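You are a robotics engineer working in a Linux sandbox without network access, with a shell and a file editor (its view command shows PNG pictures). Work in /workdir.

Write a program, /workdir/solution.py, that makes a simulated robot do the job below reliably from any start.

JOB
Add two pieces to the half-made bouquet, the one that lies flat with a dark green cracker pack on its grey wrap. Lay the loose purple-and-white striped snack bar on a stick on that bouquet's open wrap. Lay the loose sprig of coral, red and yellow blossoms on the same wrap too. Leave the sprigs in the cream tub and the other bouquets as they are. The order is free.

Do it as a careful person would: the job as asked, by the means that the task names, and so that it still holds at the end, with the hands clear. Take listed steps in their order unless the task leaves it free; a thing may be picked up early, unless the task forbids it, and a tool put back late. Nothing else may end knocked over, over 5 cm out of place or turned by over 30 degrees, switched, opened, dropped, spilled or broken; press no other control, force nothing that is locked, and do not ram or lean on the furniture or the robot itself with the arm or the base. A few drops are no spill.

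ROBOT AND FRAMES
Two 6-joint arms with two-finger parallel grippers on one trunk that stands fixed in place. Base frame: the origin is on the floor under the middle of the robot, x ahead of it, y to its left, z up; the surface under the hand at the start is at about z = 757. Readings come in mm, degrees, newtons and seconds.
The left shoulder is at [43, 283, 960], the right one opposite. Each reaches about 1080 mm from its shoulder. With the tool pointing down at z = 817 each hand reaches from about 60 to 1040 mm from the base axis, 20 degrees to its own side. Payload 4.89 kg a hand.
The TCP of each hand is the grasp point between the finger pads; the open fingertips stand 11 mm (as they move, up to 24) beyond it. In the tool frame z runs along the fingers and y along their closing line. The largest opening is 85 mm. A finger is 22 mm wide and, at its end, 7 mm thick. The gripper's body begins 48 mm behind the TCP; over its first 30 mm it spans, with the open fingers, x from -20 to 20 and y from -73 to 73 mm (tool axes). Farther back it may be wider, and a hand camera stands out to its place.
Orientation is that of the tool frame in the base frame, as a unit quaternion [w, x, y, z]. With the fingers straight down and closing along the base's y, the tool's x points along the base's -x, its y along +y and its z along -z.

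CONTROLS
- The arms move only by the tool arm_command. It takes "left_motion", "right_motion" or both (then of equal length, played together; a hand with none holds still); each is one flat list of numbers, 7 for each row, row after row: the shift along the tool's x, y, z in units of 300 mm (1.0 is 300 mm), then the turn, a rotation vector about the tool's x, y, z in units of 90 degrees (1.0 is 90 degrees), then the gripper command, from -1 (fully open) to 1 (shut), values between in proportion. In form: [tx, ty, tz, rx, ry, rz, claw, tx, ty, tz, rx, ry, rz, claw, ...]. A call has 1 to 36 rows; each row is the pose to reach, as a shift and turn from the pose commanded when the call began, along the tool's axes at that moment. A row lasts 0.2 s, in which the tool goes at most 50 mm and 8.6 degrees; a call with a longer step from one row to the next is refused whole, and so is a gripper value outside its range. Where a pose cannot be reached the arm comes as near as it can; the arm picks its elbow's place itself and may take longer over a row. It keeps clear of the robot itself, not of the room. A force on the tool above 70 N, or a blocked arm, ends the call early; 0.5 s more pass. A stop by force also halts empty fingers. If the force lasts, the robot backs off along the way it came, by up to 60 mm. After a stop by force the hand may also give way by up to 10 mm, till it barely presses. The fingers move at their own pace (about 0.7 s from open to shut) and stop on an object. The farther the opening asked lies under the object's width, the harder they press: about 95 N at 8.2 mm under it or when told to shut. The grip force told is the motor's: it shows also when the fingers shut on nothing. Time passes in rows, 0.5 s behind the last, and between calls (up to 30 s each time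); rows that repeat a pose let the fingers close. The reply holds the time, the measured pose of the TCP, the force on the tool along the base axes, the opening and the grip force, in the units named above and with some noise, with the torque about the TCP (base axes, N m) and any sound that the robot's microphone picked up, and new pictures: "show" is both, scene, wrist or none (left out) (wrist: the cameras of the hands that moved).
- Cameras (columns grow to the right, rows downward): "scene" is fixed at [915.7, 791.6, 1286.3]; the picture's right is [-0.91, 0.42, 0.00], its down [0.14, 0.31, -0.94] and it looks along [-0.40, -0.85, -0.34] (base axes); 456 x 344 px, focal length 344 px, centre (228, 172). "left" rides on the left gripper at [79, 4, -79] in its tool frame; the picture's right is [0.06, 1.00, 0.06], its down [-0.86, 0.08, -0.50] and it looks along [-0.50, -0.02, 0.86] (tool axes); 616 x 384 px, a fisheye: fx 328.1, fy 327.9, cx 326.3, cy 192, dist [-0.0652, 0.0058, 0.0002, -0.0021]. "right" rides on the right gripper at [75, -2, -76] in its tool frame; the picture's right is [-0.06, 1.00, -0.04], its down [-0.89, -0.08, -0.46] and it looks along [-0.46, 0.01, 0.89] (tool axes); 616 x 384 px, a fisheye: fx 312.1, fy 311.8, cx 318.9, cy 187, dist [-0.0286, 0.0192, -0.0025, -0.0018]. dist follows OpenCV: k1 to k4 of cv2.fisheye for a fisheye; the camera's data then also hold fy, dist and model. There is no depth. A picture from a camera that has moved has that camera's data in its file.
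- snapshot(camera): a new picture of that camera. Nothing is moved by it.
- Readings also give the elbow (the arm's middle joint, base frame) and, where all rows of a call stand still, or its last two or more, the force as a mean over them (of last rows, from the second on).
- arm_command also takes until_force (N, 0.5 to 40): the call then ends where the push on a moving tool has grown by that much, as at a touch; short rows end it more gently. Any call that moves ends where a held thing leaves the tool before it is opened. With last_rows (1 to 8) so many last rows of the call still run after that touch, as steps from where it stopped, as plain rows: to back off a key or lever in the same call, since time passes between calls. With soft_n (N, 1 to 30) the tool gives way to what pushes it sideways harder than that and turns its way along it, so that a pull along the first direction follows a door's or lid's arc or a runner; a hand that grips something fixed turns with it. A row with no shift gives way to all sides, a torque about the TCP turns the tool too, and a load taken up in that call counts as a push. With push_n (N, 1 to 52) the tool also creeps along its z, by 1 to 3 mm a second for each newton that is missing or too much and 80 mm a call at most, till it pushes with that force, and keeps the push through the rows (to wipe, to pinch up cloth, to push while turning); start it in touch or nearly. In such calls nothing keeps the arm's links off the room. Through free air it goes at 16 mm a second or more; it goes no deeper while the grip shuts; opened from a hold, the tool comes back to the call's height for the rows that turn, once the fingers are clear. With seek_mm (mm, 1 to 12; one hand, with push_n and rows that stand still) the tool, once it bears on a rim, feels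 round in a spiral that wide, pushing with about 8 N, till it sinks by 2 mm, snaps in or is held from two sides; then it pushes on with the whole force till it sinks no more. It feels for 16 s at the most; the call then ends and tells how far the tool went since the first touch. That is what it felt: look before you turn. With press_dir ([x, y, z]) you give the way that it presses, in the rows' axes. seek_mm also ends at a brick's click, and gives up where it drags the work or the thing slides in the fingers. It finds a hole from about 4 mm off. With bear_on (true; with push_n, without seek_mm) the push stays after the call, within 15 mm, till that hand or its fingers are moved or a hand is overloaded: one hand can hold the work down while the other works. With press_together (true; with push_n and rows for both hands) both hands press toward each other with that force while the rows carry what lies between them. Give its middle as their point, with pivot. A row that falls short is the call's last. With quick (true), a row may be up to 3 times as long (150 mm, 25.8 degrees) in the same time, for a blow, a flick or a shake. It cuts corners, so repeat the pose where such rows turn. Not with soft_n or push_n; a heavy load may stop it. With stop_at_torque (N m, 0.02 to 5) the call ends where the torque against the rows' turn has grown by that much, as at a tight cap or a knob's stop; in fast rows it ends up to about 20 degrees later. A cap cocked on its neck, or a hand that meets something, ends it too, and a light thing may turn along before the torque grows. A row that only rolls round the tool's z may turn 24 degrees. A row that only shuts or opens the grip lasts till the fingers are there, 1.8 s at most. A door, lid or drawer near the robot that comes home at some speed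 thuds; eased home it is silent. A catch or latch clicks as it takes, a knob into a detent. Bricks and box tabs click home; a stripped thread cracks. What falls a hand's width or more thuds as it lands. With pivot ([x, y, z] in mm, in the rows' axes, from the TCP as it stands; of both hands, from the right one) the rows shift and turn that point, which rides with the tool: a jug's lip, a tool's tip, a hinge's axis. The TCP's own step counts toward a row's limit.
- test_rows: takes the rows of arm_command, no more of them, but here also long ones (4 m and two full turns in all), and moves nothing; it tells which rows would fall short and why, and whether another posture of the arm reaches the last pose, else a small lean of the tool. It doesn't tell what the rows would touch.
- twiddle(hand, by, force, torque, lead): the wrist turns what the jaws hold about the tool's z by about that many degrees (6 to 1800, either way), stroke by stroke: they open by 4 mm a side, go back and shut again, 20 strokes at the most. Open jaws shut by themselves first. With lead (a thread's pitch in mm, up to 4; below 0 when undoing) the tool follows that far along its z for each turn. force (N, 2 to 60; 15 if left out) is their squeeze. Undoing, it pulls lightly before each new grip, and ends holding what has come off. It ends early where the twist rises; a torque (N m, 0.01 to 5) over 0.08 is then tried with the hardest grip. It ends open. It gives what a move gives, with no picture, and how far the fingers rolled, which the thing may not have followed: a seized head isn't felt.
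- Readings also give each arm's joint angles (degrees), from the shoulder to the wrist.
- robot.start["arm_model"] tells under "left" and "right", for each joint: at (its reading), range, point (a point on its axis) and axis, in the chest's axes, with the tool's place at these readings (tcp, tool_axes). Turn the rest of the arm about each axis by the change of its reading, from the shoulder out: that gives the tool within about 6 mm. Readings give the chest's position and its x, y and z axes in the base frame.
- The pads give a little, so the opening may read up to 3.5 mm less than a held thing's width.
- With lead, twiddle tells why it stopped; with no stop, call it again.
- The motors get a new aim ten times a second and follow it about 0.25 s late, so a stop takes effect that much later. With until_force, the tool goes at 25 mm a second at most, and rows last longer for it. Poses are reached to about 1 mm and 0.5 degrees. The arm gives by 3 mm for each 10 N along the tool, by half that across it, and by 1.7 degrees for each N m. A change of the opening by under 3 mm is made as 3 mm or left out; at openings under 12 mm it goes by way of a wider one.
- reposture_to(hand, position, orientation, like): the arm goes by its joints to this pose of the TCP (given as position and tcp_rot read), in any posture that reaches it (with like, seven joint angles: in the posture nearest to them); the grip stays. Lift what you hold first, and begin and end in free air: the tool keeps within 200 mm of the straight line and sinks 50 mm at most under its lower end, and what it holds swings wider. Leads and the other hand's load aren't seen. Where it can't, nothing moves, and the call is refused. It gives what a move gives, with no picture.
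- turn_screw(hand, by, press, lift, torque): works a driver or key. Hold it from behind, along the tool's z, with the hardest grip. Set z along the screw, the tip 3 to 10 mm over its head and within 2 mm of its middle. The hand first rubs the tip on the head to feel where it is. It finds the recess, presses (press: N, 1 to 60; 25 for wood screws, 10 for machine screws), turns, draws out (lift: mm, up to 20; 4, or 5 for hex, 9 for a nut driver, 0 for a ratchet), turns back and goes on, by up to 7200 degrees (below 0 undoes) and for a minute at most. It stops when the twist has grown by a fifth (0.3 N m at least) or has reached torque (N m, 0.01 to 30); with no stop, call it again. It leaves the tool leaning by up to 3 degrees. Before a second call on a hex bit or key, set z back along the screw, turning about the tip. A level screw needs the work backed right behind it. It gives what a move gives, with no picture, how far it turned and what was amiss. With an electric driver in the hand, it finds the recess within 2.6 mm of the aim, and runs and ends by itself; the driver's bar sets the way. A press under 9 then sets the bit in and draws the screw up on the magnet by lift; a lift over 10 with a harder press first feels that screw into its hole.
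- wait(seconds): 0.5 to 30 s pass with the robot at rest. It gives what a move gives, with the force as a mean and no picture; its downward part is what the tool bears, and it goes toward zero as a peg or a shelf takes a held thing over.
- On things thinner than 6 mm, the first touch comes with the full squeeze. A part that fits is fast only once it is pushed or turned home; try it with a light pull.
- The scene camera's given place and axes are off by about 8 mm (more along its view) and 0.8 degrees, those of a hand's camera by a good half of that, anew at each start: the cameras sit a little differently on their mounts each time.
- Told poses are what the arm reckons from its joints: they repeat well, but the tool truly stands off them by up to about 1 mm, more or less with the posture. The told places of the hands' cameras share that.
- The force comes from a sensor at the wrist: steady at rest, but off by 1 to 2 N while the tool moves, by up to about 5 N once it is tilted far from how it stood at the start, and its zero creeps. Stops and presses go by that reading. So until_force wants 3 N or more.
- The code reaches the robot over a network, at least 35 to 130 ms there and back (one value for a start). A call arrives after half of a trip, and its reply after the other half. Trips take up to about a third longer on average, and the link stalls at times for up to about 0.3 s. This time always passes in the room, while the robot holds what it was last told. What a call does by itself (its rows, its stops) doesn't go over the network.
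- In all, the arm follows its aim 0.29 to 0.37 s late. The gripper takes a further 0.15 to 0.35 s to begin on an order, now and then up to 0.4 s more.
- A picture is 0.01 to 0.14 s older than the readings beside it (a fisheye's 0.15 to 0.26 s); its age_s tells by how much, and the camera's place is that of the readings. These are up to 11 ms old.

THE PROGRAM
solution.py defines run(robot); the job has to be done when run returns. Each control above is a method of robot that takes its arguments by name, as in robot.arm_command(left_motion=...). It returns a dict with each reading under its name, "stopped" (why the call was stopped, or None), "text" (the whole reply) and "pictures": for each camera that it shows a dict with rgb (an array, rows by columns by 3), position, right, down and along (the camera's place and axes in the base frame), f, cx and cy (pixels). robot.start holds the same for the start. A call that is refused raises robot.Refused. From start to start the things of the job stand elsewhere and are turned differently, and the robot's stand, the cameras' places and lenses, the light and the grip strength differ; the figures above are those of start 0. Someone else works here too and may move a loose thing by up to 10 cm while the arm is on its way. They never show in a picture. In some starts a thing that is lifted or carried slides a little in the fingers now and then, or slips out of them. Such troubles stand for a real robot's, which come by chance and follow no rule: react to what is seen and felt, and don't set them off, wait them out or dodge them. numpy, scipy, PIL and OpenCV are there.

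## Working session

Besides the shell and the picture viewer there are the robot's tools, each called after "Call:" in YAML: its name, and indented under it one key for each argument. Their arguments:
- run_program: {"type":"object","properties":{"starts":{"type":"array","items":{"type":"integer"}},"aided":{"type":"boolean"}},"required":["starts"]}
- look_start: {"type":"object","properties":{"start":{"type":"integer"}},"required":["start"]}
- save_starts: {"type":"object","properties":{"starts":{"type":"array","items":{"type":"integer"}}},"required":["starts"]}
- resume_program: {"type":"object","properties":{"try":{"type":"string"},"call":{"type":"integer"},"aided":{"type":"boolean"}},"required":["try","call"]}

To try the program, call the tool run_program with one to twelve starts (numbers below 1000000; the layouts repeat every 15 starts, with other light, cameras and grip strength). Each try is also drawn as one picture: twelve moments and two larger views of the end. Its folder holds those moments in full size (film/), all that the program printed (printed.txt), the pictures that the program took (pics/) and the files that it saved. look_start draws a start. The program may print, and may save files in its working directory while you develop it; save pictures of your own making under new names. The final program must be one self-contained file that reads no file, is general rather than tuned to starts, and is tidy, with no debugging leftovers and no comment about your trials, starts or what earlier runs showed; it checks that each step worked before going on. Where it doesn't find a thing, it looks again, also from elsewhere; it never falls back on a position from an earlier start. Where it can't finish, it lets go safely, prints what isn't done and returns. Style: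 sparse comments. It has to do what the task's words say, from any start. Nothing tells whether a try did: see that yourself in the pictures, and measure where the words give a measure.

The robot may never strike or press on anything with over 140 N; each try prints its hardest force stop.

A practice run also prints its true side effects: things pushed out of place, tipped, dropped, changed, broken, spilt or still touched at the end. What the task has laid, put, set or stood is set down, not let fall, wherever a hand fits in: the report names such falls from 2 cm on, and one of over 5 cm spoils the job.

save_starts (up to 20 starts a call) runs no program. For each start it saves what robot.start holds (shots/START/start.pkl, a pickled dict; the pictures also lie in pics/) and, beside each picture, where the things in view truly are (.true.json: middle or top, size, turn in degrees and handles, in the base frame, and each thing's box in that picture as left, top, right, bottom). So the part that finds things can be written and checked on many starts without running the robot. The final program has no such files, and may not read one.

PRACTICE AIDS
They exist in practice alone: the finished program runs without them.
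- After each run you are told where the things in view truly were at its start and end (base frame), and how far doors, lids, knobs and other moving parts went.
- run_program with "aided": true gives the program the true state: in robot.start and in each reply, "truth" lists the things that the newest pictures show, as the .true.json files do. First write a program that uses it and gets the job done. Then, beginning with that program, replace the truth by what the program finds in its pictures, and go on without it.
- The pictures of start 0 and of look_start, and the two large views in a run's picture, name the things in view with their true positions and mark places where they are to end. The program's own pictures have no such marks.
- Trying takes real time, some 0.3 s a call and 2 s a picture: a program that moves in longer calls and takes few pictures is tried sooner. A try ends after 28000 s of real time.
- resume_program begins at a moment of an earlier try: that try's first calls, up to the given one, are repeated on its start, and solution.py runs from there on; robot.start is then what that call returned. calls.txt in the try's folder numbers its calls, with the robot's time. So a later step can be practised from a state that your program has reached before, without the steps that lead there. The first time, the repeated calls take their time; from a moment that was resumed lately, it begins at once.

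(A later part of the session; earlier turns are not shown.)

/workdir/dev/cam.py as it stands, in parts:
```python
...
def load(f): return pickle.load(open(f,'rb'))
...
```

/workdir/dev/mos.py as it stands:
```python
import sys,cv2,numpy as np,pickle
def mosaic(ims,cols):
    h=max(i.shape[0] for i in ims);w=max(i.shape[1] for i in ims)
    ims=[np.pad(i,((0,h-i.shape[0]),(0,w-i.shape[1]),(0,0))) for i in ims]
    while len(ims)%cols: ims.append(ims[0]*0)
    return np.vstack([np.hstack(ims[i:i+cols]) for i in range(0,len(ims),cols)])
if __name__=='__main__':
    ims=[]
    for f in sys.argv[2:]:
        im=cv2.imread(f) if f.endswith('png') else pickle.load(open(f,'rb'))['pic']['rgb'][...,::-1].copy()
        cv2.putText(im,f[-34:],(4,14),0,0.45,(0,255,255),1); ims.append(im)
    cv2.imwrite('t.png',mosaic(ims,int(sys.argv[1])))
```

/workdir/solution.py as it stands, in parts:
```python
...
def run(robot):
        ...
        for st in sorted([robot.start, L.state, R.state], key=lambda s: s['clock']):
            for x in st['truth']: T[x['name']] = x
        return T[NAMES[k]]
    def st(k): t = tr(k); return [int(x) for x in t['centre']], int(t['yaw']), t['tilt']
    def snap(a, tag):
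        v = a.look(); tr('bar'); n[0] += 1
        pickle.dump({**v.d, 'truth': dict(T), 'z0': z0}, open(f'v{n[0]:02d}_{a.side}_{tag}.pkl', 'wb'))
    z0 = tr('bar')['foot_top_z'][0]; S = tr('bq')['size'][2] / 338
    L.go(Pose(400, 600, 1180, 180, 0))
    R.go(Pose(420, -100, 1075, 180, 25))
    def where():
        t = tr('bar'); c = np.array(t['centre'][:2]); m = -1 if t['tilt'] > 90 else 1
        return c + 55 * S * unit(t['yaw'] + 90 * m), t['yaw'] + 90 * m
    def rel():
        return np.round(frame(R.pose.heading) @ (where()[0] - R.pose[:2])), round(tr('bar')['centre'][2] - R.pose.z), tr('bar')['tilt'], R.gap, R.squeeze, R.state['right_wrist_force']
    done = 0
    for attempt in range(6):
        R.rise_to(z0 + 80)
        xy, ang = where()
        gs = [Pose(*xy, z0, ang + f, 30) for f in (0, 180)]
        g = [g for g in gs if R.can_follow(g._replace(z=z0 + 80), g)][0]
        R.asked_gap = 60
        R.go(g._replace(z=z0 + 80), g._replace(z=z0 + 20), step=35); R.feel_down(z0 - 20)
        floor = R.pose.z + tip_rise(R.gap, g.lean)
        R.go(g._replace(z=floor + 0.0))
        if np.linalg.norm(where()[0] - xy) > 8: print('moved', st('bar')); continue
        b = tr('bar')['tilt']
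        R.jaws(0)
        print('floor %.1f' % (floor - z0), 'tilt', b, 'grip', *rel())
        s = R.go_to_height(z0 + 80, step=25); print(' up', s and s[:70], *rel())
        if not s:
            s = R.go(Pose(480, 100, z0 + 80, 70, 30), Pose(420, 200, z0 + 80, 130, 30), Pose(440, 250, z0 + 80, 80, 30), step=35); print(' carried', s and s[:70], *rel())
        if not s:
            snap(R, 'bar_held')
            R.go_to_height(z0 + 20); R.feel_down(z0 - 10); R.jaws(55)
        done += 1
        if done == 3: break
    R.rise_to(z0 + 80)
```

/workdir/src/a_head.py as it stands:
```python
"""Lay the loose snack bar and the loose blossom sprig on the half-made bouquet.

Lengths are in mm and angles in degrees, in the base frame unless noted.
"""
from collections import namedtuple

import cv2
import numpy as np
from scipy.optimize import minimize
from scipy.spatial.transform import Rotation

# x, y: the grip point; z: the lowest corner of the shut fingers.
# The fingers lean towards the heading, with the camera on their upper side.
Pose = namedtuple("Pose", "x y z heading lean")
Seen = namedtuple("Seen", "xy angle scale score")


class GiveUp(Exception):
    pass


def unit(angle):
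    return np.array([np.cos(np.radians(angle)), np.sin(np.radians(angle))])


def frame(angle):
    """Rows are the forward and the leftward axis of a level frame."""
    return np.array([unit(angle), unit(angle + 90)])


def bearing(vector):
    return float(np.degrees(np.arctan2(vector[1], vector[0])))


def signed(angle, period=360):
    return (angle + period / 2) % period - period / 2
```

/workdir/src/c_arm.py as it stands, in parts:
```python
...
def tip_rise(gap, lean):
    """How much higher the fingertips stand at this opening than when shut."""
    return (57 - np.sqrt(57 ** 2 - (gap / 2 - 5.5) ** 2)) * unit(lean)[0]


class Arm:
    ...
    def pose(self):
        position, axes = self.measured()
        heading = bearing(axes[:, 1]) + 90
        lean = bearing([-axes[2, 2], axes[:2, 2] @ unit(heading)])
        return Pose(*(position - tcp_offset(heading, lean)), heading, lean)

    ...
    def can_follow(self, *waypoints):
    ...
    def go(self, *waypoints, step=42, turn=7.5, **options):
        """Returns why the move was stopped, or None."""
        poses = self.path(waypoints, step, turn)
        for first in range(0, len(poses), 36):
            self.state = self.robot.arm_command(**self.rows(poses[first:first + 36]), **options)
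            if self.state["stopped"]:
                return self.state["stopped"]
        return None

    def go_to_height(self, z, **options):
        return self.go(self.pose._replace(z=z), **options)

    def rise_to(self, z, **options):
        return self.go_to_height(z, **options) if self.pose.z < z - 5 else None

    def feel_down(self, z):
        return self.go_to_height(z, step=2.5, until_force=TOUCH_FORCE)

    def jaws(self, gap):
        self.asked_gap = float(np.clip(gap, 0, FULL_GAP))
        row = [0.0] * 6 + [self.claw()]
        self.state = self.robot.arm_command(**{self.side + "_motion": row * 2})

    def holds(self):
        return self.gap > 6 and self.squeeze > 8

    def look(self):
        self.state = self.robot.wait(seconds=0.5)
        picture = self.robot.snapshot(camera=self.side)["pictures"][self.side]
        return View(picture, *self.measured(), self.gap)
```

```bash
cd /workdir && paste -sd' ' runs/012_start4/calls.txt | sed 's/arm_command/ac/g' | cut -c1-500; echo; paste -sd' ' runs/011_start4/calls.txt | sed 's/arm_command/ac/g' | cut -c1-500; echo;  paste -sd' ' runs/011_start0/calls.txt | sed 's/arm_command/ac/g'| cut -c1-700; python3 - <<'E'
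import json,glob
for f in sorted(glob.glob('shots/*/pics/000_scene.true.json')):
    t=json.load(open(f)); t=t if isinstance(t,list) else t.get('things',t)
    print(f.split('/')[1],[(x['tilt']) for x in t if x['name'] in('coconut bar on a stick','coral blossom sprig')],end='; ')
E
python3 dev/mos.py 3 runs/011_start0/v0[67]*.pkl runs/011_start0/v10*.pkl runs/011_start4/v0[678]*.pkl
cat > dev/ex9.py <<'E'
import pickle
class View:
    def __init__(s, pic, position, axes, gap): s.d = dict(pic=pic, position=position, axes=axes, gap=gap)
NAMES = {'bar': 'coconut bar on a stick', 'sprig': 'coral blossom sprig', 'bq': 'half-made bouquet'}
def run(robot):
    L, R = Arm(robot, 'left'), Arm(robot, 'right')
    T = {}; n = [0]
    def tr(k):
        for st in sorted([robot.start, L.state, R.state], key=lambda s: s['clock']):
            for x in st['truth']: T[x['name']] = x
        return T[NAMES[k]]
    def st(k): t = tr(k); return [int(x) for x in t['centre']], int(t['yaw']), t['tilt']
    def snap(a, tag):
        v = a.look(); tr('bar'); n[0] += 1
        pickle.dump({**v.d, 'truth': dict(T), 'z0': z0}, open(f'v{n[0]:02d}_{a.side}_{tag}.pkl', 'wb'))
    S = tr('bar')['size'][1] / 219; z0 = 676 if S < .95 else 757
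    def where():
        t = tr('bar'); c = np.array(t['centre'][:2]); m = -1 if t['tilt'] > 90 else 1
        return c + 55 * S * unit(t['yaw'] + 90 * m), t['yaw'] + 90 * m
    def rel():
        return np.round(frame(R.pose.heading) @ (where()[0] - R.pose[:2])), round(tr('bar')['centre'][2] - R.pose.z), tr('bar')['tilt'], R.gap, R.squeeze, R.state['right_wrist_force']
    print(tr('bar'))
    for attempt in range(1):
        R.rise_to(z0 + 80)
        xy, ang = where()
        gs = [Pose(*xy, z0, ang + f, 30) for f in (0, 180)]
        g = [g for g in gs if R.can_follow(g._replace(z=z0 + 80), g)][0]
        R.asked_gap = 20
        R.go(g._replace(z=z0 + 80), g._replace(z=z0 + 30), step=35); R.feel_down(z0 - 20)
        print('pressed', round(R.pose.z - z0, 1), *rel())
        R.go(g._replace(z=z0 + 25)); print('after', *rel())
        R.jaws(60); R.feel_down(z0 - 20)
        floor = R.pose.z + tip_rise(R.gap, g.lean)
        R.go(g._replace(z=floor + 0.0)); snap(R, 'bar_down')
        b = tr('bar')['tilt']
        R.jaws(0)
        print('floor %.1f' % (floor - z0), 'tilt', b, 'grip', *rel())
        s = R.go_to_height(z0 + 80, step=25); print(' up', s and s[:70], *rel())
        if not s:
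            s = R.go(Pose(480, 100, z0 + 80, 70, 30), Pose(420, 200, z0 + 80, 130, 30), Pose(440, 250, z0 + 80, 80, 30), step=35); print(' carried', s and s[:70], *rel())
        if not s:
            R.go_to_height(z0 + 20); R.feel_down(z0 - 10); R.jaws(55)
    R.rise_to(z0 + 80); print(st('bar'))
E
cat src/a_head.py src/c_arm.py dev/ex9.py > solution.py
```

```text
1 3.4 s ac 2 5.9 s ac 3 6.0 s test_rows 4 6.1 s test_rows 5 10.0 s ac 6 13.2 s ac 7 14.2 s ac 8 15.8 s ac 9 17.4 s ac 10 18.9 s ac 11 19.0 s test_rows 12 19.1 s test_rows 13 20.8 s ac 14 23.9 s ac 15 24.8 s ac 16 27.2 s ac 17 28.7 s ac 18 28.7 s test_rows 19 28.8 s test_rows 20 30.2 s ac 21 33.3 s ac 22 34.3 s ac 23 36.7 s ac 24 38.0 s ac 25 44.8 s ac 26 45.9 s wait 27 46.0 s snapshot 28 47.1 s ac 29 48.2 s ac 30 50.0 s ac 31 51.1 s ac

1 2.6 s ac 2 3.6 s wait 3 3.7 s snapshot 4 6.3 s ac 5 7.3 s wait 6 7.4 s snapshot 7 10.0 s ac 8 12.3 s ac 9 13.4 s wait 10 13.5 s snapshot 11 13.6 s test_rows 12 16.9 s ac 13 18.0 s wait 14 18.1 s snapshot 15 19.5 s ac 16 23.4 s ac 17 24.4 s ac 18 25.5 s wait 19 25.6 s snapshot 20 27.3 s ac 21 28.5 s ac 22 29.7 s ac 23 31.4 s ac 24 34.5 s ac 25 36.3 s ac 26 37.4 s wait 27 37.5 s snapshot 28 37.6 s test_rows 29 43.0 s ac 30 44.0 s wait 31 44.1 s snapshot 32 45.5 s ac 33 49.0 s ac 34 50.0 s ac 35 

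1 2.3 s ac 2 3.4 s wait 3 3.4 s snapshot 4 5.5 s ac 5 6.6 s wait 6 6.6 s snapshot 7 9.2 s ac 8 11.6 s ac 9 12.6 s wait 10 12.7 s snapshot 11 12.7 s test_rows 12 15.8 s ac 13 16.9 s wait 14 16.9 s snapshot 15 18.3 s ac 16 22.3 s ac 17 23.2 s ac 18 24.2 s wait 19 24.3 s snapshot 20 25.6 s ac 21 25.6 s test_rows 22 27.0 s ac 23 28.0 s wait 24 28.1 s snapshot 25 29.4 s ac 26 33.5 s ac 27 34.4 s ac 28 35.5 s wait 29 35.5 s snapshot 30 37.1 s ac 31 38.2 s ac 32 39.7 s ac 33 41.2 s ac 34 42.5 s ac 35 44.5 s ac 36 45.5 s wait 37 45.5 s snapshot 38 45.6 s test_rows 39 46.7 s ac 40 47.8 s wait 41 47.8 s snapshot 42 49.1 s ac 43 53.3 s ac 44 54.2 s ac 45 55.2 s wait 46 55.3 s snapshot 47 57.0 s ac 48 5
0 [0, 13]; 1 [0, 13]; 10 [0, 13]; 1009 [0, 13]; 11 [0, 13]; 12 [0, 13]; 13 [0, 13]; 14 [0, 13]; 15 [0, 13]; 17 [0, 13]; 2 [0, 13]; 24 [0, 13]; 3 [0, 13]; 32 [0, 13]; 39 [0, 13]; 4 [0, 13]; 5 [0, 13]; 500001 [0, 13]; 54 [0, 13]; 6 [0, 13]; 7 [0, 13]; 8 [0, 13]; 9 [0, 13]; 
```

View /workdir/t.png

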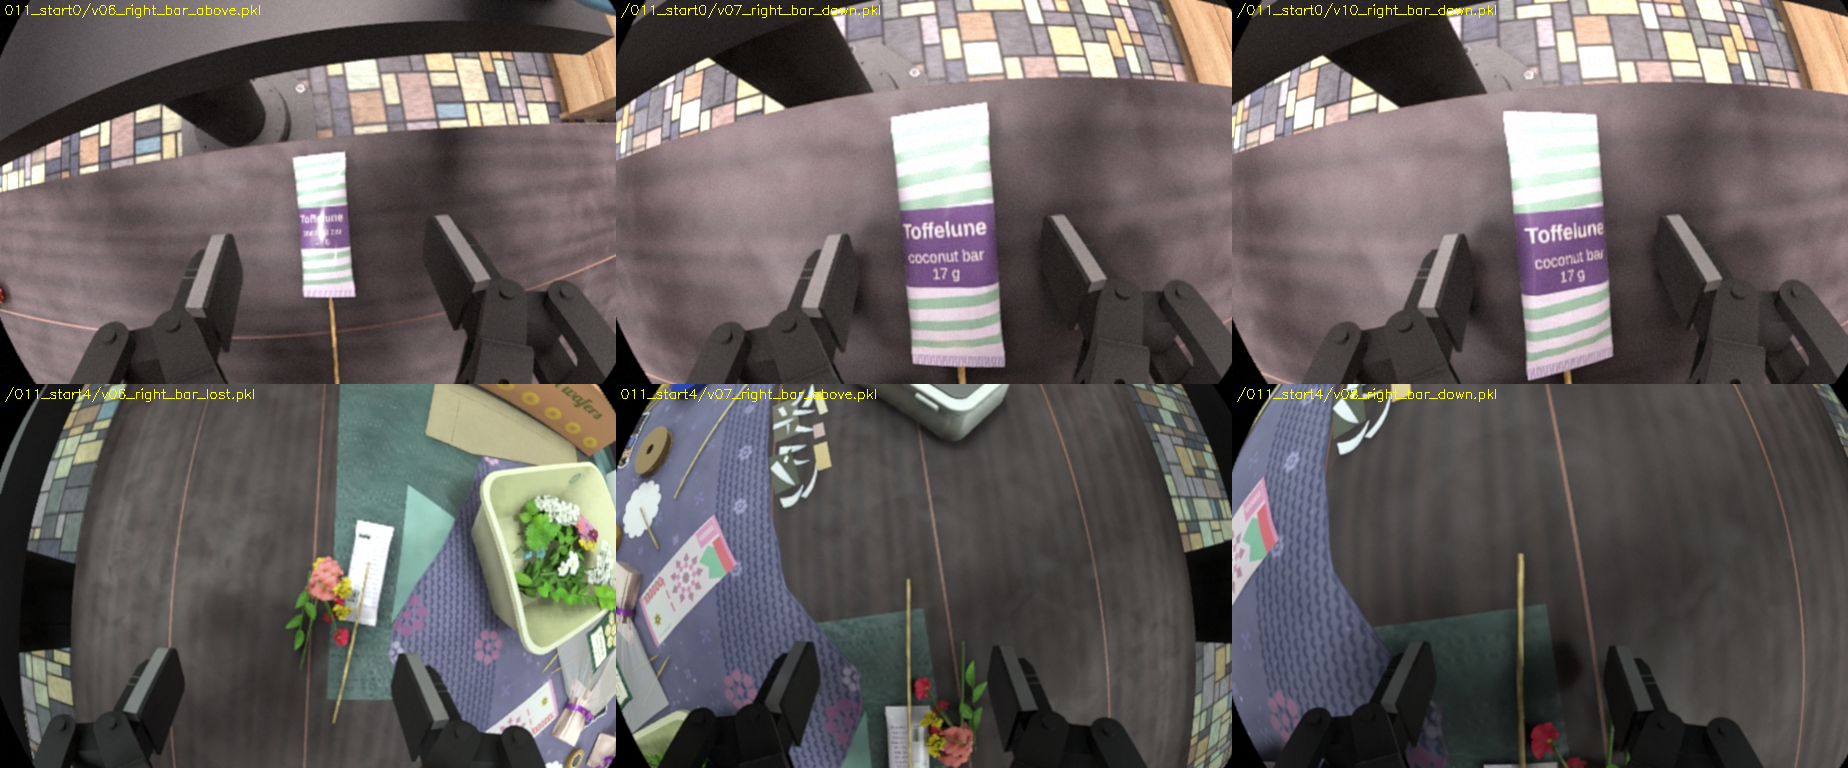

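Call:
resume_program:
  try: "012_start4"
  call: 10
  aided: true

```text
start 4: the program ran to its end; ended at 41 s after 13 calls; force stops 0; side effects: none; picture: runs/013_start4/film.png
truly, at the start (base frame, mm): coconut bar on a stick middle [357.0, 245.0, 684.0], turned 92.0 degrees; half-made bouquet middle [890.0, 10.0, 697.0], turned -26.0 degrees; coral blossom sprig middle [436.0, 32.0, 690.0], turned -109.0 degrees; sealed wafer carton middle [750.0, 447.0, 744.0], turned -101.0 degrees; bamboo skewer middle [708.0, -261.0, 678.0], turned -121.0 degrees; piece of cardboard middle [733.0, 304.0, 678.0], turned -88.0 degrees; torn carton flap middle [694.0, 378.0, 678.0], turned -88.0 degrees; card trimming middle [631.0, -302.0, 679.0], turned 26.0 degrees; card trimming middle [618.0, -232.0, 680.0], turned 1.0 degrees; dark grey film offcut middle [617.0, -306.0, 683.0], its own corners [[601.0, -304.0, 691.0], [612.0, -318.0, 682.0], [632.0, -314.0, 679.0], [618.0, -311.0, 695.0]], 64% lying open; card trimming middle [618.0, -233.0, 680.0], turned -72.0 degrees; grey film offcut middle [618.0, -238.0, 677.0], its own corners [[600.0, -216.0, 677.0], [609.0, -265.0, 679.0], [636.0, -261.0, 677.0], [627.0, -211.0, 677.0]], 100% lying open; card trimming middle [606.0, -262.0, 679.0], turned 60.0 degrees; card trimming middle [598.0, -240.0, 679.0], turned -13.0 degrees; card trimming middle [594.0, -262.0, 679.0], turned 81.0 degrees; card trimming middle [606.0, -198.0, 679.0], turned -3.0 degrees
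truly, at the end (base frame, mm): coconut bar on a stick middle [417.0, 145.0, 679.0], turned -148.0 degrees; half-made bouquet middle [890.0, 10.0, 697.0], turned -26.0 degrees; coral blossom sprig middle [436.0, 32.0, 690.0], turned -109.0 degrees; white blossom sprig middle [730.0, 155.0, 712.0], turned 55.0 degrees; piece of cardboard middle [733.0, 304.0, 678.0], turned -88.0 degrees; cream flower tub middle [737.0, 126.0, 719.0], turned -69.0 degrees; short foliage bunch middle [757.0, 165.0, 692.0], turned -69.0 degrees; lobed leaf sprig middle [750.0, 78.0, 734.0], turned -11.0 degrees; long foliage bunch middle [746.0, 101.0, 696.0], turned -69.0 degrees; lilac blossom sprig middle [772.0, 147.0, 725.0], turned -58.0 degrees; jasmine sprig middle [778.0, 102.0, 732.0], turned 21.0 degrees; sealed wafer carton middle [750.0, 447.0, 744.0], turned -101.0 degrees; card trimming middle [604.0, -150.0, 679.0], turned 33.0 degrees; card trimming middle [587.0, -161.0, 679.0], turned 69.0 degrees; beige film offcut middle [577.0, -185.0, 677.0], its own corners [[568.0, -173.0, 677.0], [573.0, -200.0, 677.0], [586.0, -198.0, 677.0], [581.0, -170.0, 677.0]], 100% lying open; card trimming middle [613.0, -171.0, 679.0], turned -49.0 degrees
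truly, parts that move: orange carrying handle turns from 0 (shut) to 95 (open) degrees: -0 at the start, -0 to -0 on the way, -0 at the end; craft case lid turns from 0 (shut) to 112 (open) degrees: -0 at the start, -0 to -0 on the way, -0 at the end; orange clasp turns from 0 (shut) to 80 (open) degrees: -0 at the start, -0 to -0 on the way, -0 at the end
{'name': 'coconut bar on a stick', 'centre': [385.0, 214.0, 683.0], 'size': [35.0, 196.0, 14.0], 'yaw': 76.0, 'tilt': 21, 'foot_top_z': [671.0, 696.0]}
pressed 10.6 [0. 0.] -3 3 20.0 0.4 [0.3, 0.9, 3.8]
after [-0.  1.] -17 0 20.0 0.0 [0.1, 0.8, 2.5]
floor 1.2 tilt 0 grip [-1.  1.] 7 0 35.6 28.3 [0.6, 0.5, 2.9]
 up None [-0. -0.] 6 0 35.6 28.0 [0.5, 0.7, 2.4]
 carried stopped in row 25 (right hand): the held thing left the tool; the comm [-16.  45.] -77 171 0.0 20.0 [-0.8, 0.5, 2.9]
([417, 145, 679], -148, 171)
```

Call:
resume_program:
  try: "011_start0"
  call: 22
  aided: true

```text
start 0: the program ran to its end; ended at 44 s after 13 calls; force stops 1, the hardest at 105 N; side effects: bar pick is still touched; picture: runs/014_start0/film.png
truly, at the start (base frame, mm): coconut bar on a stick middle [325.0, 112.0, 765.0], turned 105.0 degrees; half-made bouquet middle [976.0, -145.0, 780.0], turned -32.0 degrees; coral blossom sprig middle [330.0, -275.0, 771.0], turned -107.0 degrees; orange carrying handle middle [544.0, -387.0, 830.0], turned to -0.0 degrees (shut 0.0, open 95.0); craft case lid middle [533.0, -386.0, 818.0], turned to -0.0 degrees (shut 0.0, open 112.0); orange clasp middle [476.0, -382.0, 802.0], turned to -0.0 degrees (shut 0.0, open 80.0); piece of cardboard middle [825.0, 198.0, 759.0], turned -94.0 degrees; craft case middle [531.0, -386.0, 784.0], turned -94.0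 degrees; card trimming middle [615.0, -410.0, 760.0], turned 75.0 degrees; cream film offcut middle [590.0, -397.0, 758.0], its own corners [[596.0, -381.0, 757.0], [594.0, -414.0, 760.0], [585.0, -413.0, 759.0], [587.0, -380.0, 758.0]], 100% lying open; dark grey film offcut middle [639.0, -454.0, 758.0], its own corners [[626.0, -433.0, 757.0], [629.0, -476.0, 757.0], [652.0, -475.0, 759.0], [649.0, -432.0, 758.0]], 100% lying open; card trimming middle [628.0, -412.0, 760.0], turned 53.0 degrees; card trimming middle [650.0, -459.0, 760.0], turned 19.0 degrees; card trimming middle [621.0, -387.0, 760.0], turned -19.0 degrees; white blossom sprig middle [816.0, 35.0, 797.0], turned 49.0 degrees; torn carton flap middle [827.0, 284.0, 759.0], turned -87.0 degrees
truly, at the end (base frame, mm): coconut bar on a stick middle [355.0, 185.0, 831.0], turned 84.0 degrees; half-made bouquet middle [976.0, -145.0, 780.0], turned -32.0 degrees; coral blossom sprig middle [330.0, -275.0, 771.0], turned -107.0 degrees
truly, parts that move: orange carrying handle turns from 0 (shut) to 95 (open) degrees: -0 at the start, -0 to -0 on the way, -0 at the end; craft case lid turns from 0 (shut) to 112 (open) degrees: -0 at the start, -0 to -0 on the way, -0 at the end; orange clasp turns from 0 (shut) to 80 (open) degrees: -0 at the start, -0 to -0 on the way, -0 at the end
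{'name': 'coconut bar on a stick', 'centre': [356.0, 179.0, 765.0], 'size': [40.0, 219.0, 16.0], 'yaw': 84.0, 'tilt': 15, 'foot_top_z': [752.0, 778.0]}
pressed 11.0 [ 1. -2.] -3 6 20.5 0.3 [-1.0, 0.6, 5.5]
after [ 0. -5.] -17 21 19.8 0.0 [-1.0, 0.9, 4.0]
floor 0.0 tilt 21 grip [ 2. -6.] -2 52 14.7 95.2 [-8.4, 0.9, 48.9]
 up stopped in row 3 (right hand): the force on the tool passed its limit  [ 3. -3.] -3 78 10.2 95.3 [0.8, -2.3, 9.6]
([355, 185, 831], 84, 80)
```

```bash
cd /workdir && python3 - <<'E'
s=open('dev/ex9.py').read()
head=s[:s.index("    print(tr('bar'))")]
open('dev/exhead.py','w').write(head)
open('dev/ex10.py','w').write(head+'''
    for mode, lean in (('body', 30), ('body', 0), ('stick', 0), ('stick', 30), ('body', 42)):
        R.rise_to(z0 + 60)
        xy, ang = where()
        if mode == 'stick': xy = xy - 75 * S * unit(ang)
        gs = [Pose(*xy, z0, ang + f, lean) for f in (0, 180)]
        g = [g for g in gs if R.can_follow(g._replace(z=z0 + 60), g)][0]
        R.asked_gap = 54 if mode == 'body' else 20
        R.go(g._replace(z=z0 + 60), g._replace(z=z0 + 12), step=35); R.feel_down(z0 - 20)
        floor = R.pose.z + tip_rise(R.gap, g.lean)
        R.go(g._replace(z=z0 - (tip_rise(37, lean) if mode == 'body' else 0) - 0.5))
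        b = tr('bar')['tilt']
        R.jaws(27 if mode == 'body' else 0)
        print(mode, lean, 'floor %.1f' % (floor - z0), 'tilt', b, 'grip', *rel(), round(R.pose.z - z0, 1))
        s = R.go_to_height(z0 + 30, step=15); print(' up', s and s[:70], *rel())
        if not s:
            R.state = robot.wait(seconds=4); print(' waited', *rel()); snap(R, 'bar_held')
            R.go_to_height(z0 + 10); R.feel_down(z0 - 10)
        R.jaws(55)
    R.rise_to(z0 + 80); print(st('bar'))
''')
E
cat src/a_head.py src/c_arm.py dev/ex10.py > solution.py
```

```text
(no output)
```

Call:
resume_program:
  try: "011_start0"
  call: 22
  aided: true

```text
start 0: the program ran to its end; ended at 123 s after 70 calls; force stops 0; side effects: none; picture: runs/015_start0/film.png
truly, at the start (base frame, mm): coconut bar on a stick middle [325.0, 112.0, 765.0], turned 105.0 degrees; half-made bouquet middle [976.0, -145.0, 780.0], turned -32.0 degrees; coral blossom sprig middle [330.0, -275.0, 771.0], turned -107.0 degrees; orange carrying handle middle [544.0, -387.0, 830.0], turned to -0.0 degrees (shut 0.0, open 95.0); craft case lid middle [533.0, -386.0, 818.0], turned to -0.0 degrees (shut 0.0, open 112.0); orange clasp middle [476.0, -382.0, 802.0], turned to -0.0 degrees (shut 0.0, open 80.0); piece of cardboard middle [825.0, 198.0, 759.0], turned -94.0 degrees; craft case middle [531.0, -386.0, 784.0], turned -94.0 degrees; card trimming middle [615.0, -410.0, 760.0], turned 75.0 degrees; cream film offcut middle [590.0, -397.0, 758.0], its own corners [[596.0, -381.0, 757.0], [594.0, -414.0, 760.0], [585.0, -413.0, 759.0], [587.0, -380.0, 758.0]], 100% lying open; dark grey film offcut middle [639.0, -454.0, 758.0], its own corners [[626.0, -433.0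, 757.0], [629.0, -476.0, 757.0], [652.0, -475.0, 759.0], [649.0, -432.0, 758.0]], 100% lying open; card trimming middle [628.0, -412.0, 760.0], turned 53.0 degrees; card trimming middle [650.0, -459.0, 760.0], turned 19.0 degrees; card trimming middle [621.0, -387.0, 760.0], turned -19.0 degrees; white blossom sprig middle [816.0, 35.0, 797.0], turned 49.0 degrees; torn carton flap middle [827.0, 284.0, 759.0], turned -87.0 degrees
truly, at the end (base frame, mm): coconut bar on a stick middle [360.0, 166.0, 760.0], turned -98.0 degrees; half-made bouquet middle [976.0, -145.0, 780.0], turned -32.0 degrees; coral blossom sprig middle [330.0, -275.0, 771.0], turned -107.0 degrees
truly, parts that move: orange carrying handle turns from 0 (shut) to 95 (open) degrees: -0 at the start, -0 to -0 on the way, -0 at the end; craft case lid turns from 0 (shut) to 112 (open) degrees: -0 at the start, -0 to -0 on the way, -0 at the end; orange clasp turns from 0 (shut) to 80 (open) degrees: -0 at the start, -0 to -0 on the way, -0 at the end
body 30 floor -0.1 tilt 15 grip [ 0. -0.] 9 15 38.1 82.5 [-1.3, 0.7, 5.1] -1.3
 up None [ 1. -0.] 9 15 38.1 82.6 [-1.0, 0.7, 3.5]
 waited [ 1. -0.] 9 15 38.1 81.9 [-0.8, 0.5, 4.0]
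body 0 floor -0.0 tilt 15 grip [-5. -1.] 16 129 25.3 0.4 [0.7, 0.2, 1.7] -0.3
 up None [-5.  8.] -27 172 28.2 0.0 [0.2, -0.3, -0.2]
 waited [-5.  9.] -27 171 28.2 0.0 [0.3, -0.1, -0.4]
stick 0 floor -0.1 tilt 171 grip [75.  1.] 3 170 2.9 87.4 [0.5, 0.3, 0.9] -0.0
 up None [76.  1.] 3 170 2.9 87.5 [0.6, -0.7, -0.6]
 waited [76.  1.] 3 167 2.9 87.5 [0.4, -0.8, -0.6]
stick 30 floor -0.2 tilt 171 grip [74. -1.] 3 172 2.9 87.5 [-1.0, 0.7, 4.9] -0.3
 up None [74. -1.] 3 172 2.9 88.0 [-1.2, 0.7, 4.0]
 waited [74. -1.] 3 172 2.9 88.2 [-0.9, 0.3, 4.2]
body 42 floor -0.1 tilt 171 grip [ 0. -1.] 4 171 39.0 94.7 [-1.3, 2.4, 8.6] -1.3
 up None [ 0. -1.] 4 170 39.0 94.5 [-1.1, 0.9, 5.5]
 waited [ 0. -1.] 5 170 39.0 94.3 [-1.1, 1.0, 5.5]
([360, 166, 760], -98, 171)
```

```bash
cd /workdir && python3 - <<'E'
head=open('dev/exhead.py').read().replace("S = tr('bar')['size'][1] / 219; z0 = 676 if S < .95 else 757","z0 = tr('bar')['foot_top_z'][0]; S = tr('bar')['size'][1] / 219")
open('dev/ex11.py','w').write(head+'''
    L.go(Pose(400, 600, 1180, 180, 0))
    R.go(Pose(420, -100, 1075, 180, 25))
    def pick(mode, press, lean=30):
        while True:
            R.rise_to(z0 + 40)
            xy0, ang = where(); xy = xy0
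            if mode == 'stick': xy = xy - 70 * S * unit(ang)
            gs = [Pose(*xy, z0, ang + f, lean) for f in (0, 180)]
            g = [g for g in gs if R.can_follow(g._replace(z=z0 + 40), g)][0]
            R.asked_gap = 54 if mode == 'body' else 22
            R.go(g._replace(z=max(R.pose.z - 200, z0 + 40)), g._replace(z=z0 + 8), step=35); R.feel_down(z0 - 20)
            floor = R.pose.z + tip_rise(R.gap, g.lean)
            R.go(g._replace(z=floor - (tip_rise(38 * S, lean) if mode == 'body' else 0) - press))
            if np.linalg.norm(where()[0] - xy0) < 8: break
        b = tr('bar')['tilt']
        R.jaws(38 * S - 10 if mode == 'body' else 0)
        f = R.state['right_wrist_force'][2]
        s = R.go_to_height(z0 + 30, step=15)
        print(mode, press, 't%d>%d' % (b, tr('bar')['tilt']), 'gap', R.gap, 'N', round(R.squeeze), 'fz', round(f), 'dz', rel()[1], 'STOP' if s else '', end=' | ')
        return R.holds() and not s, g
    def put():
        R.go_to_height(z0 + 8); R.feel_down(z0 - 10); R.jaws(55)
    ok, g = pick('body', 0.5)
    h = R.pose.heading
    for k in range(8):
        s = R.go(R.pose._replace(z=z0 + 60)) if k == 0 else R.go(Pose(430 + 40 * (k % 2), 220 + 100 * (k % 2), z0 + 60, 80 + 20 * (k % 2), 30))
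        print('%.0fs' % R.state['clock'], *rel()[:3], end='; ')
        if s: print('lost'); break
    else: put()
    print()
    for n_, (mode, press) in enumerate([('stick', 1)] * 2 + [('body', 2)] * 4 + [('body', 0.5)] * 4):
        if tr('bar')['tilt'] > 90: break
        R.rise_to(z0 + 30); R.asked_gap = 8
        xy, ang = where(); side = 1 if n_ % 2 else -1
        hd = ang if abs(signed(ang - 90)) < 90 else ang + 180
        p = Pose(*(xy + side * 19 * S * unit(ang + 90)), z0 + 30, hd, 30)
        R.go(p, p._replace(z=z0 + 16)); R.feel_down(z0 - 2)
        ok, g = pick(mode, press)
        if ok: put()
        else: R.jaws(55)
    R.rise_to(z0 + 80)
''')
E
cat src/a_head.py src/c_arm.py dev/ex11.py > solution.py
```

```text
(no output)
```

Call:
run_program:
  starts: [0,4,9,2]
  aided: true

```text
start 0: the program ran to its end; ended at 154 s after 110 calls; force stops 2, the hardest at 70 N; side effects: none; picture: runs/016_start0/film.png
truly, at the start (base frame, mm): coconut bar on a stick middle [325.0, 112.0, 765.0], turned 105.0 degrees; half-made bouquet middle [976.0, -145.0, 780.0], turned -32.0 degrees; coral blossom sprig middle [330.0, -275.0, 771.0], turned -107.0 degrees; orange carrying handle middle [544.0, -387.0, 830.0], turned to -0.0 degrees (shut 0.0, open 95.0); craft case lid middle [533.0, -386.0, 818.0], turned to -0.0 degrees (shut 0.0, open 112.0); orange clasp middle [476.0, -382.0, 802.0], turned to -0.0 degrees (shut 0.0, open 80.0); piece of cardboard middle [825.0, 198.0, 759.0], turned -94.0 degrees; craft case middle [531.0, -386.0, 784.0], turned -94.0 degrees; card trimming middle [615.0, -410.0, 760.0], turned 75.0 degrees; cream film offcut middle [590.0, -397.0, 758.0], its own corners [[596.0, -381.0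, 757.0], [594.0, -414.0, 760.0], [585.0, -413.0, 759.0], [587.0, -380.0, 758.0]], 100% lying open; dark grey film offcut middle [639.0, -454.0, 758.0], its own corners [[626.0, -433.0, 757.0], [629.0, -476.0, 757.0], [652.0, -475.0, 759.0], [649.0, -432.0, 758.0]], 100% lying open; card trimming middle [628.0, -412.0, 760.0], turned 53.0 degrees; card trimming middle [650.0, -459.0, 760.0], turned 19.0 degrees; card trimming middle [621.0, -387.0, 760.0], turned -19.0 degrees; white blossom sprig middle [816.0, 35.0, 797.0], turned 49.0 degrees; torn carton flap middle [827.0, 284.0, 759.0], turned -87.0 degrees
truly, at the end (base frame, mm): coconut bar on a stick middle [488.0, 265.0, 760.0], turned -168.0 degrees; half-made bouquet middle [976.0, -145.0, 780.0], turned -32.0 degrees; coral blossom sprig middle [330.0, -275.0, 771.0], turned -107.0 degrees; piece of cardboard middle [825.0, 198.0, 759.0], turned -94.0 degrees; torn carton flap middle [827.0, 284.0, 759.0], turned -87.0 degrees; sealed wafer carton middle [877.0, 381.0, 832.0], turned -109.0 degrees; white blossom sprig middle [816.0, 35.0, 797.0], turned 49.0 degrees
truly, parts that move: orange carrying handle turns from 0 (shut) to 95 (open) degrees: -0 at the start, -0 to -0 on the way, -0 at the end; craft case lid turns from 0 (shut) to 112 (open) degrees: -0 at the start, -0 to -0 on the way, -0 at the end; orange clasp turns from 0 (shut) to 80 (open) degrees: -0 at the start, -0 to -0 on the way, -0 at the end
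body 0.5 t0>0 gap 39.7 N 92 fz 5 dz 9  | 16s [-0. -0.] 9 0; 20s [1. 0.] 9 0; 21s [ 0. -0.] 9 0; 22s [0. 0.] 10 0; 24s [ 0. -0.] 10 0; 25s [0. 0.] 9 0; 26s [1. 0.] 9 0; 28s [ 0. -1.] 9 0; 
stick 1 t21>15 gap 0.0 N 71 fz 6 dz -17 STOP | stick 1 t15>0 gap 0.0 N 72 fz 5 dz -22  | body 2 t21>21 gap 26.9 N 0 fz 9 dz -18 STOP | body 2 t21>21 gap 27.2 N 0 fz 9 dz -21  | body 2 t21>21 gap 27.5 N 0 fz 19 dz -13 STOP | body 2 t0>1 gap 39.7 N 95 fz 7 dz 10  | body 0.5 t21>21 gap 28.2 N 0 fz 17 dz -15  | body 0.5 t15>171 gap 28.8 N 0 fz 4 dz -27  |

start 4: the program ran to its end; ended at 189 s after 135 calls; force stops 0; side effects: none; picture: runs/016_start4/film.png
truly, at the start (base frame, mm): coconut bar on a stick middle [357.0, 245.0, 684.0], turned 92.0 degrees; half-made bouquet middle [890.0, 10.0, 697.0], turned -26.0 degrees; coral blossom sprig middle [436.0, 32.0, 690.0], turned -109.0 degrees; sealed wafer carton middle [750.0, 447.0, 744.0], turned -101.0 degrees; bamboo skewer middle [708.0, -261.0, 678.0], turned -121.0 degrees; piece of cardboard middle [733.0, 304.0, 678.0], turned -88.0 degrees; torn carton flap middle [694.0, 378.0, 678.0], turned -88.0 degrees; card trimming middle [631.0, -302.0, 679.0], turned 26.0 degrees; card trimming middle [618.0, -232.0, 680.0], turned 1.0 degrees; dark grey film offcut middle [617.0, -306.0, 683.0], its own corners [[601.0, -304.0, 691.0], [612.0, -318.0, 682.0], [632.0, -314.0, 679.0], [618.0, -311.0, 695.0]], 64% lying open; card trimming middle [618.0, -233.0, 680.0], turned -72.0 degrees; grey film offcut middle [618.0, -238.0, 677.0], its own corners [[600.0, -216.0, 677.0], [609.0, -265.0, 679.0], [636.0, -261.0, 677.0], [627.0, -211.0, 677.0]], 100% lying open; card trimming middle [606.0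, -262.0, 679.0], turned 60.0 degrees; card trimming middle [598.0, -240.0, 679.0], turned -13.0 degrees; card trimming middle [594.0, -262.0, 679.0], turned 81.0 degrees; card trimming middle [606.0, -198.0, 679.0], turned -3.0 degrees
truly, at the end (base frame, mm): coconut bar on a stick middle [496.0, 272.0, 683.0], turned 10.0 degrees; half-made bouquet middle [890.0, 10.0, 697.0], turned -26.0 degrees; coral blossom sprig middle [436.0, 32.0, 690.0], turned -109.0 degrees; piece of cardboard middle [733.0, 304.0, 678.0], turned -88.0 degrees; sealed wafer carton middle [750.0, 447.0, 744.0], turned -101.0 degrees; white blossom sprig middle [730.0, 155.0, 712.0], turned 55.0 degrees; cream flower tub middle [737.0, 126.0, 719.0], turned -69.0 degrees; short foliage bunch middle [757.0, 165.0, 692.0], turned -69.0 degrees; lilac blossom sprig middle [772.0, 147.0, 725.0], turned -58.0 degrees; long foliage bunch middle [746.0, 101.0, 696.0], turned -69.0 degrees; lobed leaf sprig middle [750.0, 78.0, 734.0], turned -11.0 degrees; jasmine sprig middle [778.0, 102.0, 732.0], turned 21.0 degrees; blue tape roll middle [902.0, 242.0, 682.0], turned -108.0 degrees
truly, parts that move: orange carrying handle turns from 0 (shut) to 95 (open) degrees: -0 at the start, -0 to -0 on the way, -0 at the end; craft case lid turns from 0 (shut) to 112 (open) degrees: -0 at the start, -0 to -0 on the way, -0 at the end; orange clasp turns from 0 (shut) to 80 (open) degrees: -0 at the start, -0 to -0 on the way, -0 at the end
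body 0.5 t0>0 gap 35.6 N 28 fz 5 dz 8  | 18s [-0.  1.] 7 0; 21s [-0.  0.] 8 1; 22s [-0. -0.] 7 0; 23s [ 0. -0.] 8 1; 25s [-0. -0.] 7 1; 26s [ 0. -0.] 8 1; 27s [-0. -0.] 8 1; 29s [-0.  1.] 8 1; 
stick 1 t21>21 gap 2.1 N 22 fz 6 dz 7  | stick 1 t15>18 gap 2.3 N 22 fz 5 dz 7  | body 2 t21>15 gap 23.9 N 0 fz 8 dz -20 STOP | body 2 t15>15 gap 34.3 N 26 fz 8 dz 8  | body 2 t21>21 gap 22.1 N 0 fz 11 dz -20 STOP | body 2 t0>1 gap 35.6 N 28 fz 8 dz 7  | body 0.5 t21>9 gap 19.2 N 0 fz 12 dz -17 STOP | body 0.5 t15>16 gap 34.1 N 24 fz 4 dz 7  | body 0.5 t21>9 gap 14.3 N 0 fz 14 dz -16 STOP | body 0.5 t21>21 gap 26.5 N 0 fz 12 dz -18 STOP |

start 9: the program ran to its end; ended at 175 s after 143 calls; force stops 0; side effects: none; picture: runs/016_start9/film.png
truly, at the start (base frame, mm): coconut bar on a stick middle [515.0, 134.0, 778.0], turned -158.0 degrees; half-made bouquet middle [1050.0, 67.0, 793.0], turned -22.0 degrees; coral blossom sprig middle [400.0, -62.0, 784.0], turned 159.0 degrees; orange carrying handle middle [610.0, -214.0, 842.0], turned to -0.0 degrees (shut 0.0, open 95.0); craft case lid middle [600.0, -211.0, 830.0], turned to -0.0 degrees (shut 0.0, open 112.0); orange clasp middle [545.0, -195.0, 814.0], turned to -0.0 degrees (shut 0.0, open 80.0); craft case middle [598.0, -210.0, 796.0], turned -106.0 degrees; torn carton flap middle [772.0, 472.0, 771.0], turned -87.0 degrees; cream film offcut middle [724.0, -251.0, 770.0], its own corners [[715.0, -235.0, 770.0], [723.0, -269.0, 770.0], [732.0, -267.0, 770.0], [724.0, -233.0, 770.0]], 100% lying open; pink film offcut middle [719.0, -211.0, 770.0], its own corners [[711.0, -204.0, 770.0], [716.0, -221.0, 770.0], [727.0, -219.0, 770.0], [723.0, -201.0, 770.0]], 100% lying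 open; card trimming middle [737.0, -264.0, 772.0], turned 85.0 degrees; beige film offcut middle [712.0, -178.0, 770.0], its own corners [[701.0, -165.0, 770.0], [709.0, -195.0, 770.0], [722.0, -192.0, 770.0], [715.0, -161.0, 770.0]], 100% lying open; card trimming middle [739.0, -239.0, 772.0], turned -9.0 degrees; card trimming middle [734.0, -214.0, 772.0], turned -16.0 degrees; piece of cardboard middle [850.0, 388.0, 771.0], turned -84.0 degrees; card trimming middle [750.0, -263.0, 772.0], turned 63.0 degrees
truly, at the end (base frame, mm): coconut bar on a stick middle [518.0, 257.0, 777.0], turned 37.0 degrees; half-made bouquet middle [1050.0, 67.0, 793.0], turned -22.0 degrees; coral blossom sprig middle [400.0, -62.0, 784.0], turned 159.0 degrees; torn carton flap middle [772.0, 472.0, 771.0], turned -87.0 degrees; piece of cardboard middle [850.0, 388.0, 771.0], turned -84.0 degrees; white blossom sprig middle [857.0, 218.0, 810.0], turned 59.0 degrees; cream flower tub middle [868.0, 186.0, 818.0], turned -65.0 degrees; lobed leaf sprig middle [879.0, 134.0, 827.0], turned 9.0 degrees; long foliage bunch middle [880.0, 158.0, 791.0], turned -65.0 degrees; lilac blossom sprig middle [906.0, 213.0, 824.0], turned -54.0 degrees
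truly, parts that move: orange carrying handle turns from 0 (shut) to 95 (open) degrees: -0 at the start, -0 to -0 on the way, -0 at the end; craft case lid turns from 0 (shut) to 112 (open) degrees: -0 at the start, -0 to -0 on the way, -0 at the end; orange clasp turns from 0 (shut) to 80 (open) degrees: -0 at the start, -0 to -0 on the way, -0 at the end
body 0.5 t0>0 gap 40.0 N 64 fz -1 dz 8  | 20s [-0. -1.] 8 1; 26s [-16.  -4.] -53 21; lost

stick 1 t21>19 gap 0.0 N 3 fz 3 dz -21  | stick 1 t15>0 gap 0.0 N 47 fz 7 dz -19 STOP | body 2 t21>7 gap 27.3 N 0 fz 14 dz -14 STOP | body 2 t15>15 gap 38.9 N 56 fz 4 dz 8  | body 2 t15>14 gap 39.2 N 56 fz 5 dz 8  | body 2 t15>16 gap 38.9 N 53 fz 5 dz 8  | body 0.5 t21>15 gap 26.7 N 0 fz 13 dz -17 STOP | body 0.5 t15>16 gap 38.9 N 63 fz 3 dz 9  | body 0.5 t21>15 gap 28.4 N 0 fz 13 dz -16 STOP | body 0.5 t15>21 gap 37.5 N 1 fz 2 dz -22  |

start 2: the program ran to its end; ended at 201 s after 143 calls; force stops 0; side effects: none; picture: runs/016_start2/film.png
truly, at the start (base frame, mm): coconut bar on a stick middle [468.0, 219.0, 779.0], turned -162.0 degrees; half-made bouquet middle [1024.0, -15.0, 795.0], turned -30.0 degrees; coral blossom sprig middle [343.0, -107.0, 786.0], turned -73.0 degrees; orange carrying handle middle [554.0, -257.0, 843.0], turned to -0.0 degrees (shut 0.0, open 95.0); craft case lid middle [545.0, -263.0, 831.0], turned to -0.0 degrees (shut 0.0, open 112.0); orange clasp middle [498.0, -293.0, 815.0], turned to -0.0 degrees (shut 0.0, open 80.0); craft case middle [543.0, -264.0, 798.0], turned -57.0 degrees; pink film offcut middle [656.0, -244.0, 771.0], its own corners [[649.0, -235.0, 771.0], [651.0, -253.0, 771.0], [663.0, -252.0, 771.0], [661.0, -234.0, 771.0]], 100%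 lying open; card trimming middle [670.0, -248.0, 774.0], turned -25.0 degrees; cream film offcut middle [655.0, -283.0, 771.0], its own corners [[649.0, -267.0, 771.0], [652.0, -301.0, 771.0], [661.0, -300.0, 771.0], [659.0, -266.0, 771.0]], 100% lying open; beige film offcut middle [653.0, -210.0, 771.0], its own corners [[645.0, -195.0, 771.0], [648.0, -226.0, 771.0], [662.0, -225.0, 771.0], [659.0, -193.0, 771.0]], 100% lying open; card trimming middle [672.0, -274.0, 774.0], turned -17.0 degrees; card trimming middle [666.0, -298.0, 774.0], turned 77.0 degrees; card trimming middle [685.0, -226.0, 774.0], turned -10.0 degrees; card trimming middle [696.0, -266.0, 775.0], turned -3.0 degrees; card trimming middle [680.0, -300.0, 774.0], turned 55.0 degrees
truly, at the end (base frame, mm): coconut bar on a stick middle [498.0, 264.0, 779.0], turned 10.0 degrees; half-made bouquet middle [1024.0, -15.0, 795.0], turned -30.0 degrees; coral blossom sprig middle [343.0, -107.0, 786.0], turned -73.0 degrees; piece of cardboard middle [810.0, 302.0, 773.0], turned -81.0 degrees; torn carton flap middle [822.0, 420.0, 773.0], turned -90.0 degrees; white blossom sprig middle [855.0, 162.0, 811.0], turned 50.0 degrees; cream flower tub middle [861.0, 129.0, 819.0], turned -73.0 degrees; short foliage bunch middle [887.0, 171.0, 788.0], turned -73.0 degrees
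truly, parts that move: orange carrying handle turns from 0 (shut) to 95 (open) degrees: -0 at the start, -0 to -0 on the way, -0 at the end; craft case lid turns from 0 (shut) to 112 (open) degrees: -0 at the start, -0 to -0 on the way, -0 at the end; orange clasp turns from 0 (shut) to 80 (open) degrees: -0 at the start, -0 to -0 on the way, -0 at the end
body 0.5 t15>15 gap 38.9 N 37 fz 2 dz 9  | 23s [1. 1.] 9 15; 25s [0. 0.] 9 15; 30s [ 0. -0.] 10 15; 32s [0. 0.] 9 15; 33s [ 1. -0.] 9 16; 34s [0. 0.] 9 16; 36s [ 0. -1.] 9 16; 38s [1. 0.] 8 15; 
stick 1 t21>21 gap 2.5 N 38 fz 3 dz 7  | stick 1 t15>9 gap 2.5 N 39 fz 3 dz 8  | body 2 t21>21 gap 26.3 N 0 fz 14 dz -14 STOP | body 2 t15>15 gap 39.2 N 40 fz 4 dz 9  | body 2 t21>21 gap 25.5 N 0 fz 10 dz -17 STOP | body 2 t21>1 gap 28.8 N 0 fz 9 dz -17 STOP | body 0.5 t21>3 gap 28.8 N 0 fz 15 dz -13 STOP | body 0.5 t15>15 gap 38.9 N 40 fz 2 dz 9  | body 0.5 t21>21 gap 28.8 N 0 fz 11 dz -16 STOP | body 0.5 t15>16 gap 38.9 N 38 fz 0 dz 9  |
```

```bash
cd /workdir && python3 - <<'E'
head=open('dev/exhead.py').read().replace("S = tr('bar')['size'][1] / 219; z0 = 676 if S < .95 else 757","z0 = tr('bar')['foot_top_z'][0]; S = tr('bar')['size'][1] / 219")
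open('dev/exhead2.py','w').write(head)
open('dev/ex12.py','w').write(head+'''
    L.go(Pose(400, 600, 1180, 180, 0))
    R.go(Pose(420, -100, 1075, 180, 25))
    def press(along, side, gap, force=4):
        R.rise_to(z0 + 26, step=5); R.asked_gap = gap
        xy, ang = where()
        hd = ang if abs(signed(ang - 110)) < 90 else ang + 180
        p = Pose(*(xy + np.array([along, side]) * S @ frame(ang)), z0 + 26, hd, 30)
        R.go(p, p, p._replace(z=z0 + 19)); R.go_to_height(z0 - 2, step=2, until_force=force)
        t, z = tr('bar')['tilt'], R.pose.z - z0
        R.go_to_height(z0 + 24, step=3); R.state = robot.wait(seconds=0.5)
        return z, t, tr('bar')['tilt'], (frame(ang) @ (where()[0] - xy))[1]
    press(0, 0, 20)
    for name, along, gap in (('crimp', -50, 18), ('shut', 0, 0), ('mid28', 0, 27), ('mid14', 0, 14), ('shoulder', -38, 22)):
        print(name, end=': ')
        for side in (1, -1):
            for off in (-1, 2, 4):
                t0 = press(0, 19 * side, 8)[2]
                print('%+d off%d z%.0f t%d>%d dy%.0f' % (t0 * side, off, *press(along, -off * side, gap * S)), end=' | ')
        print()
    R.rise_to(z0 + 80)
''')
E
cat src/a_head.py src/c_arm.py dev/ex12.py > solution.py
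```

```text
(no output)
```

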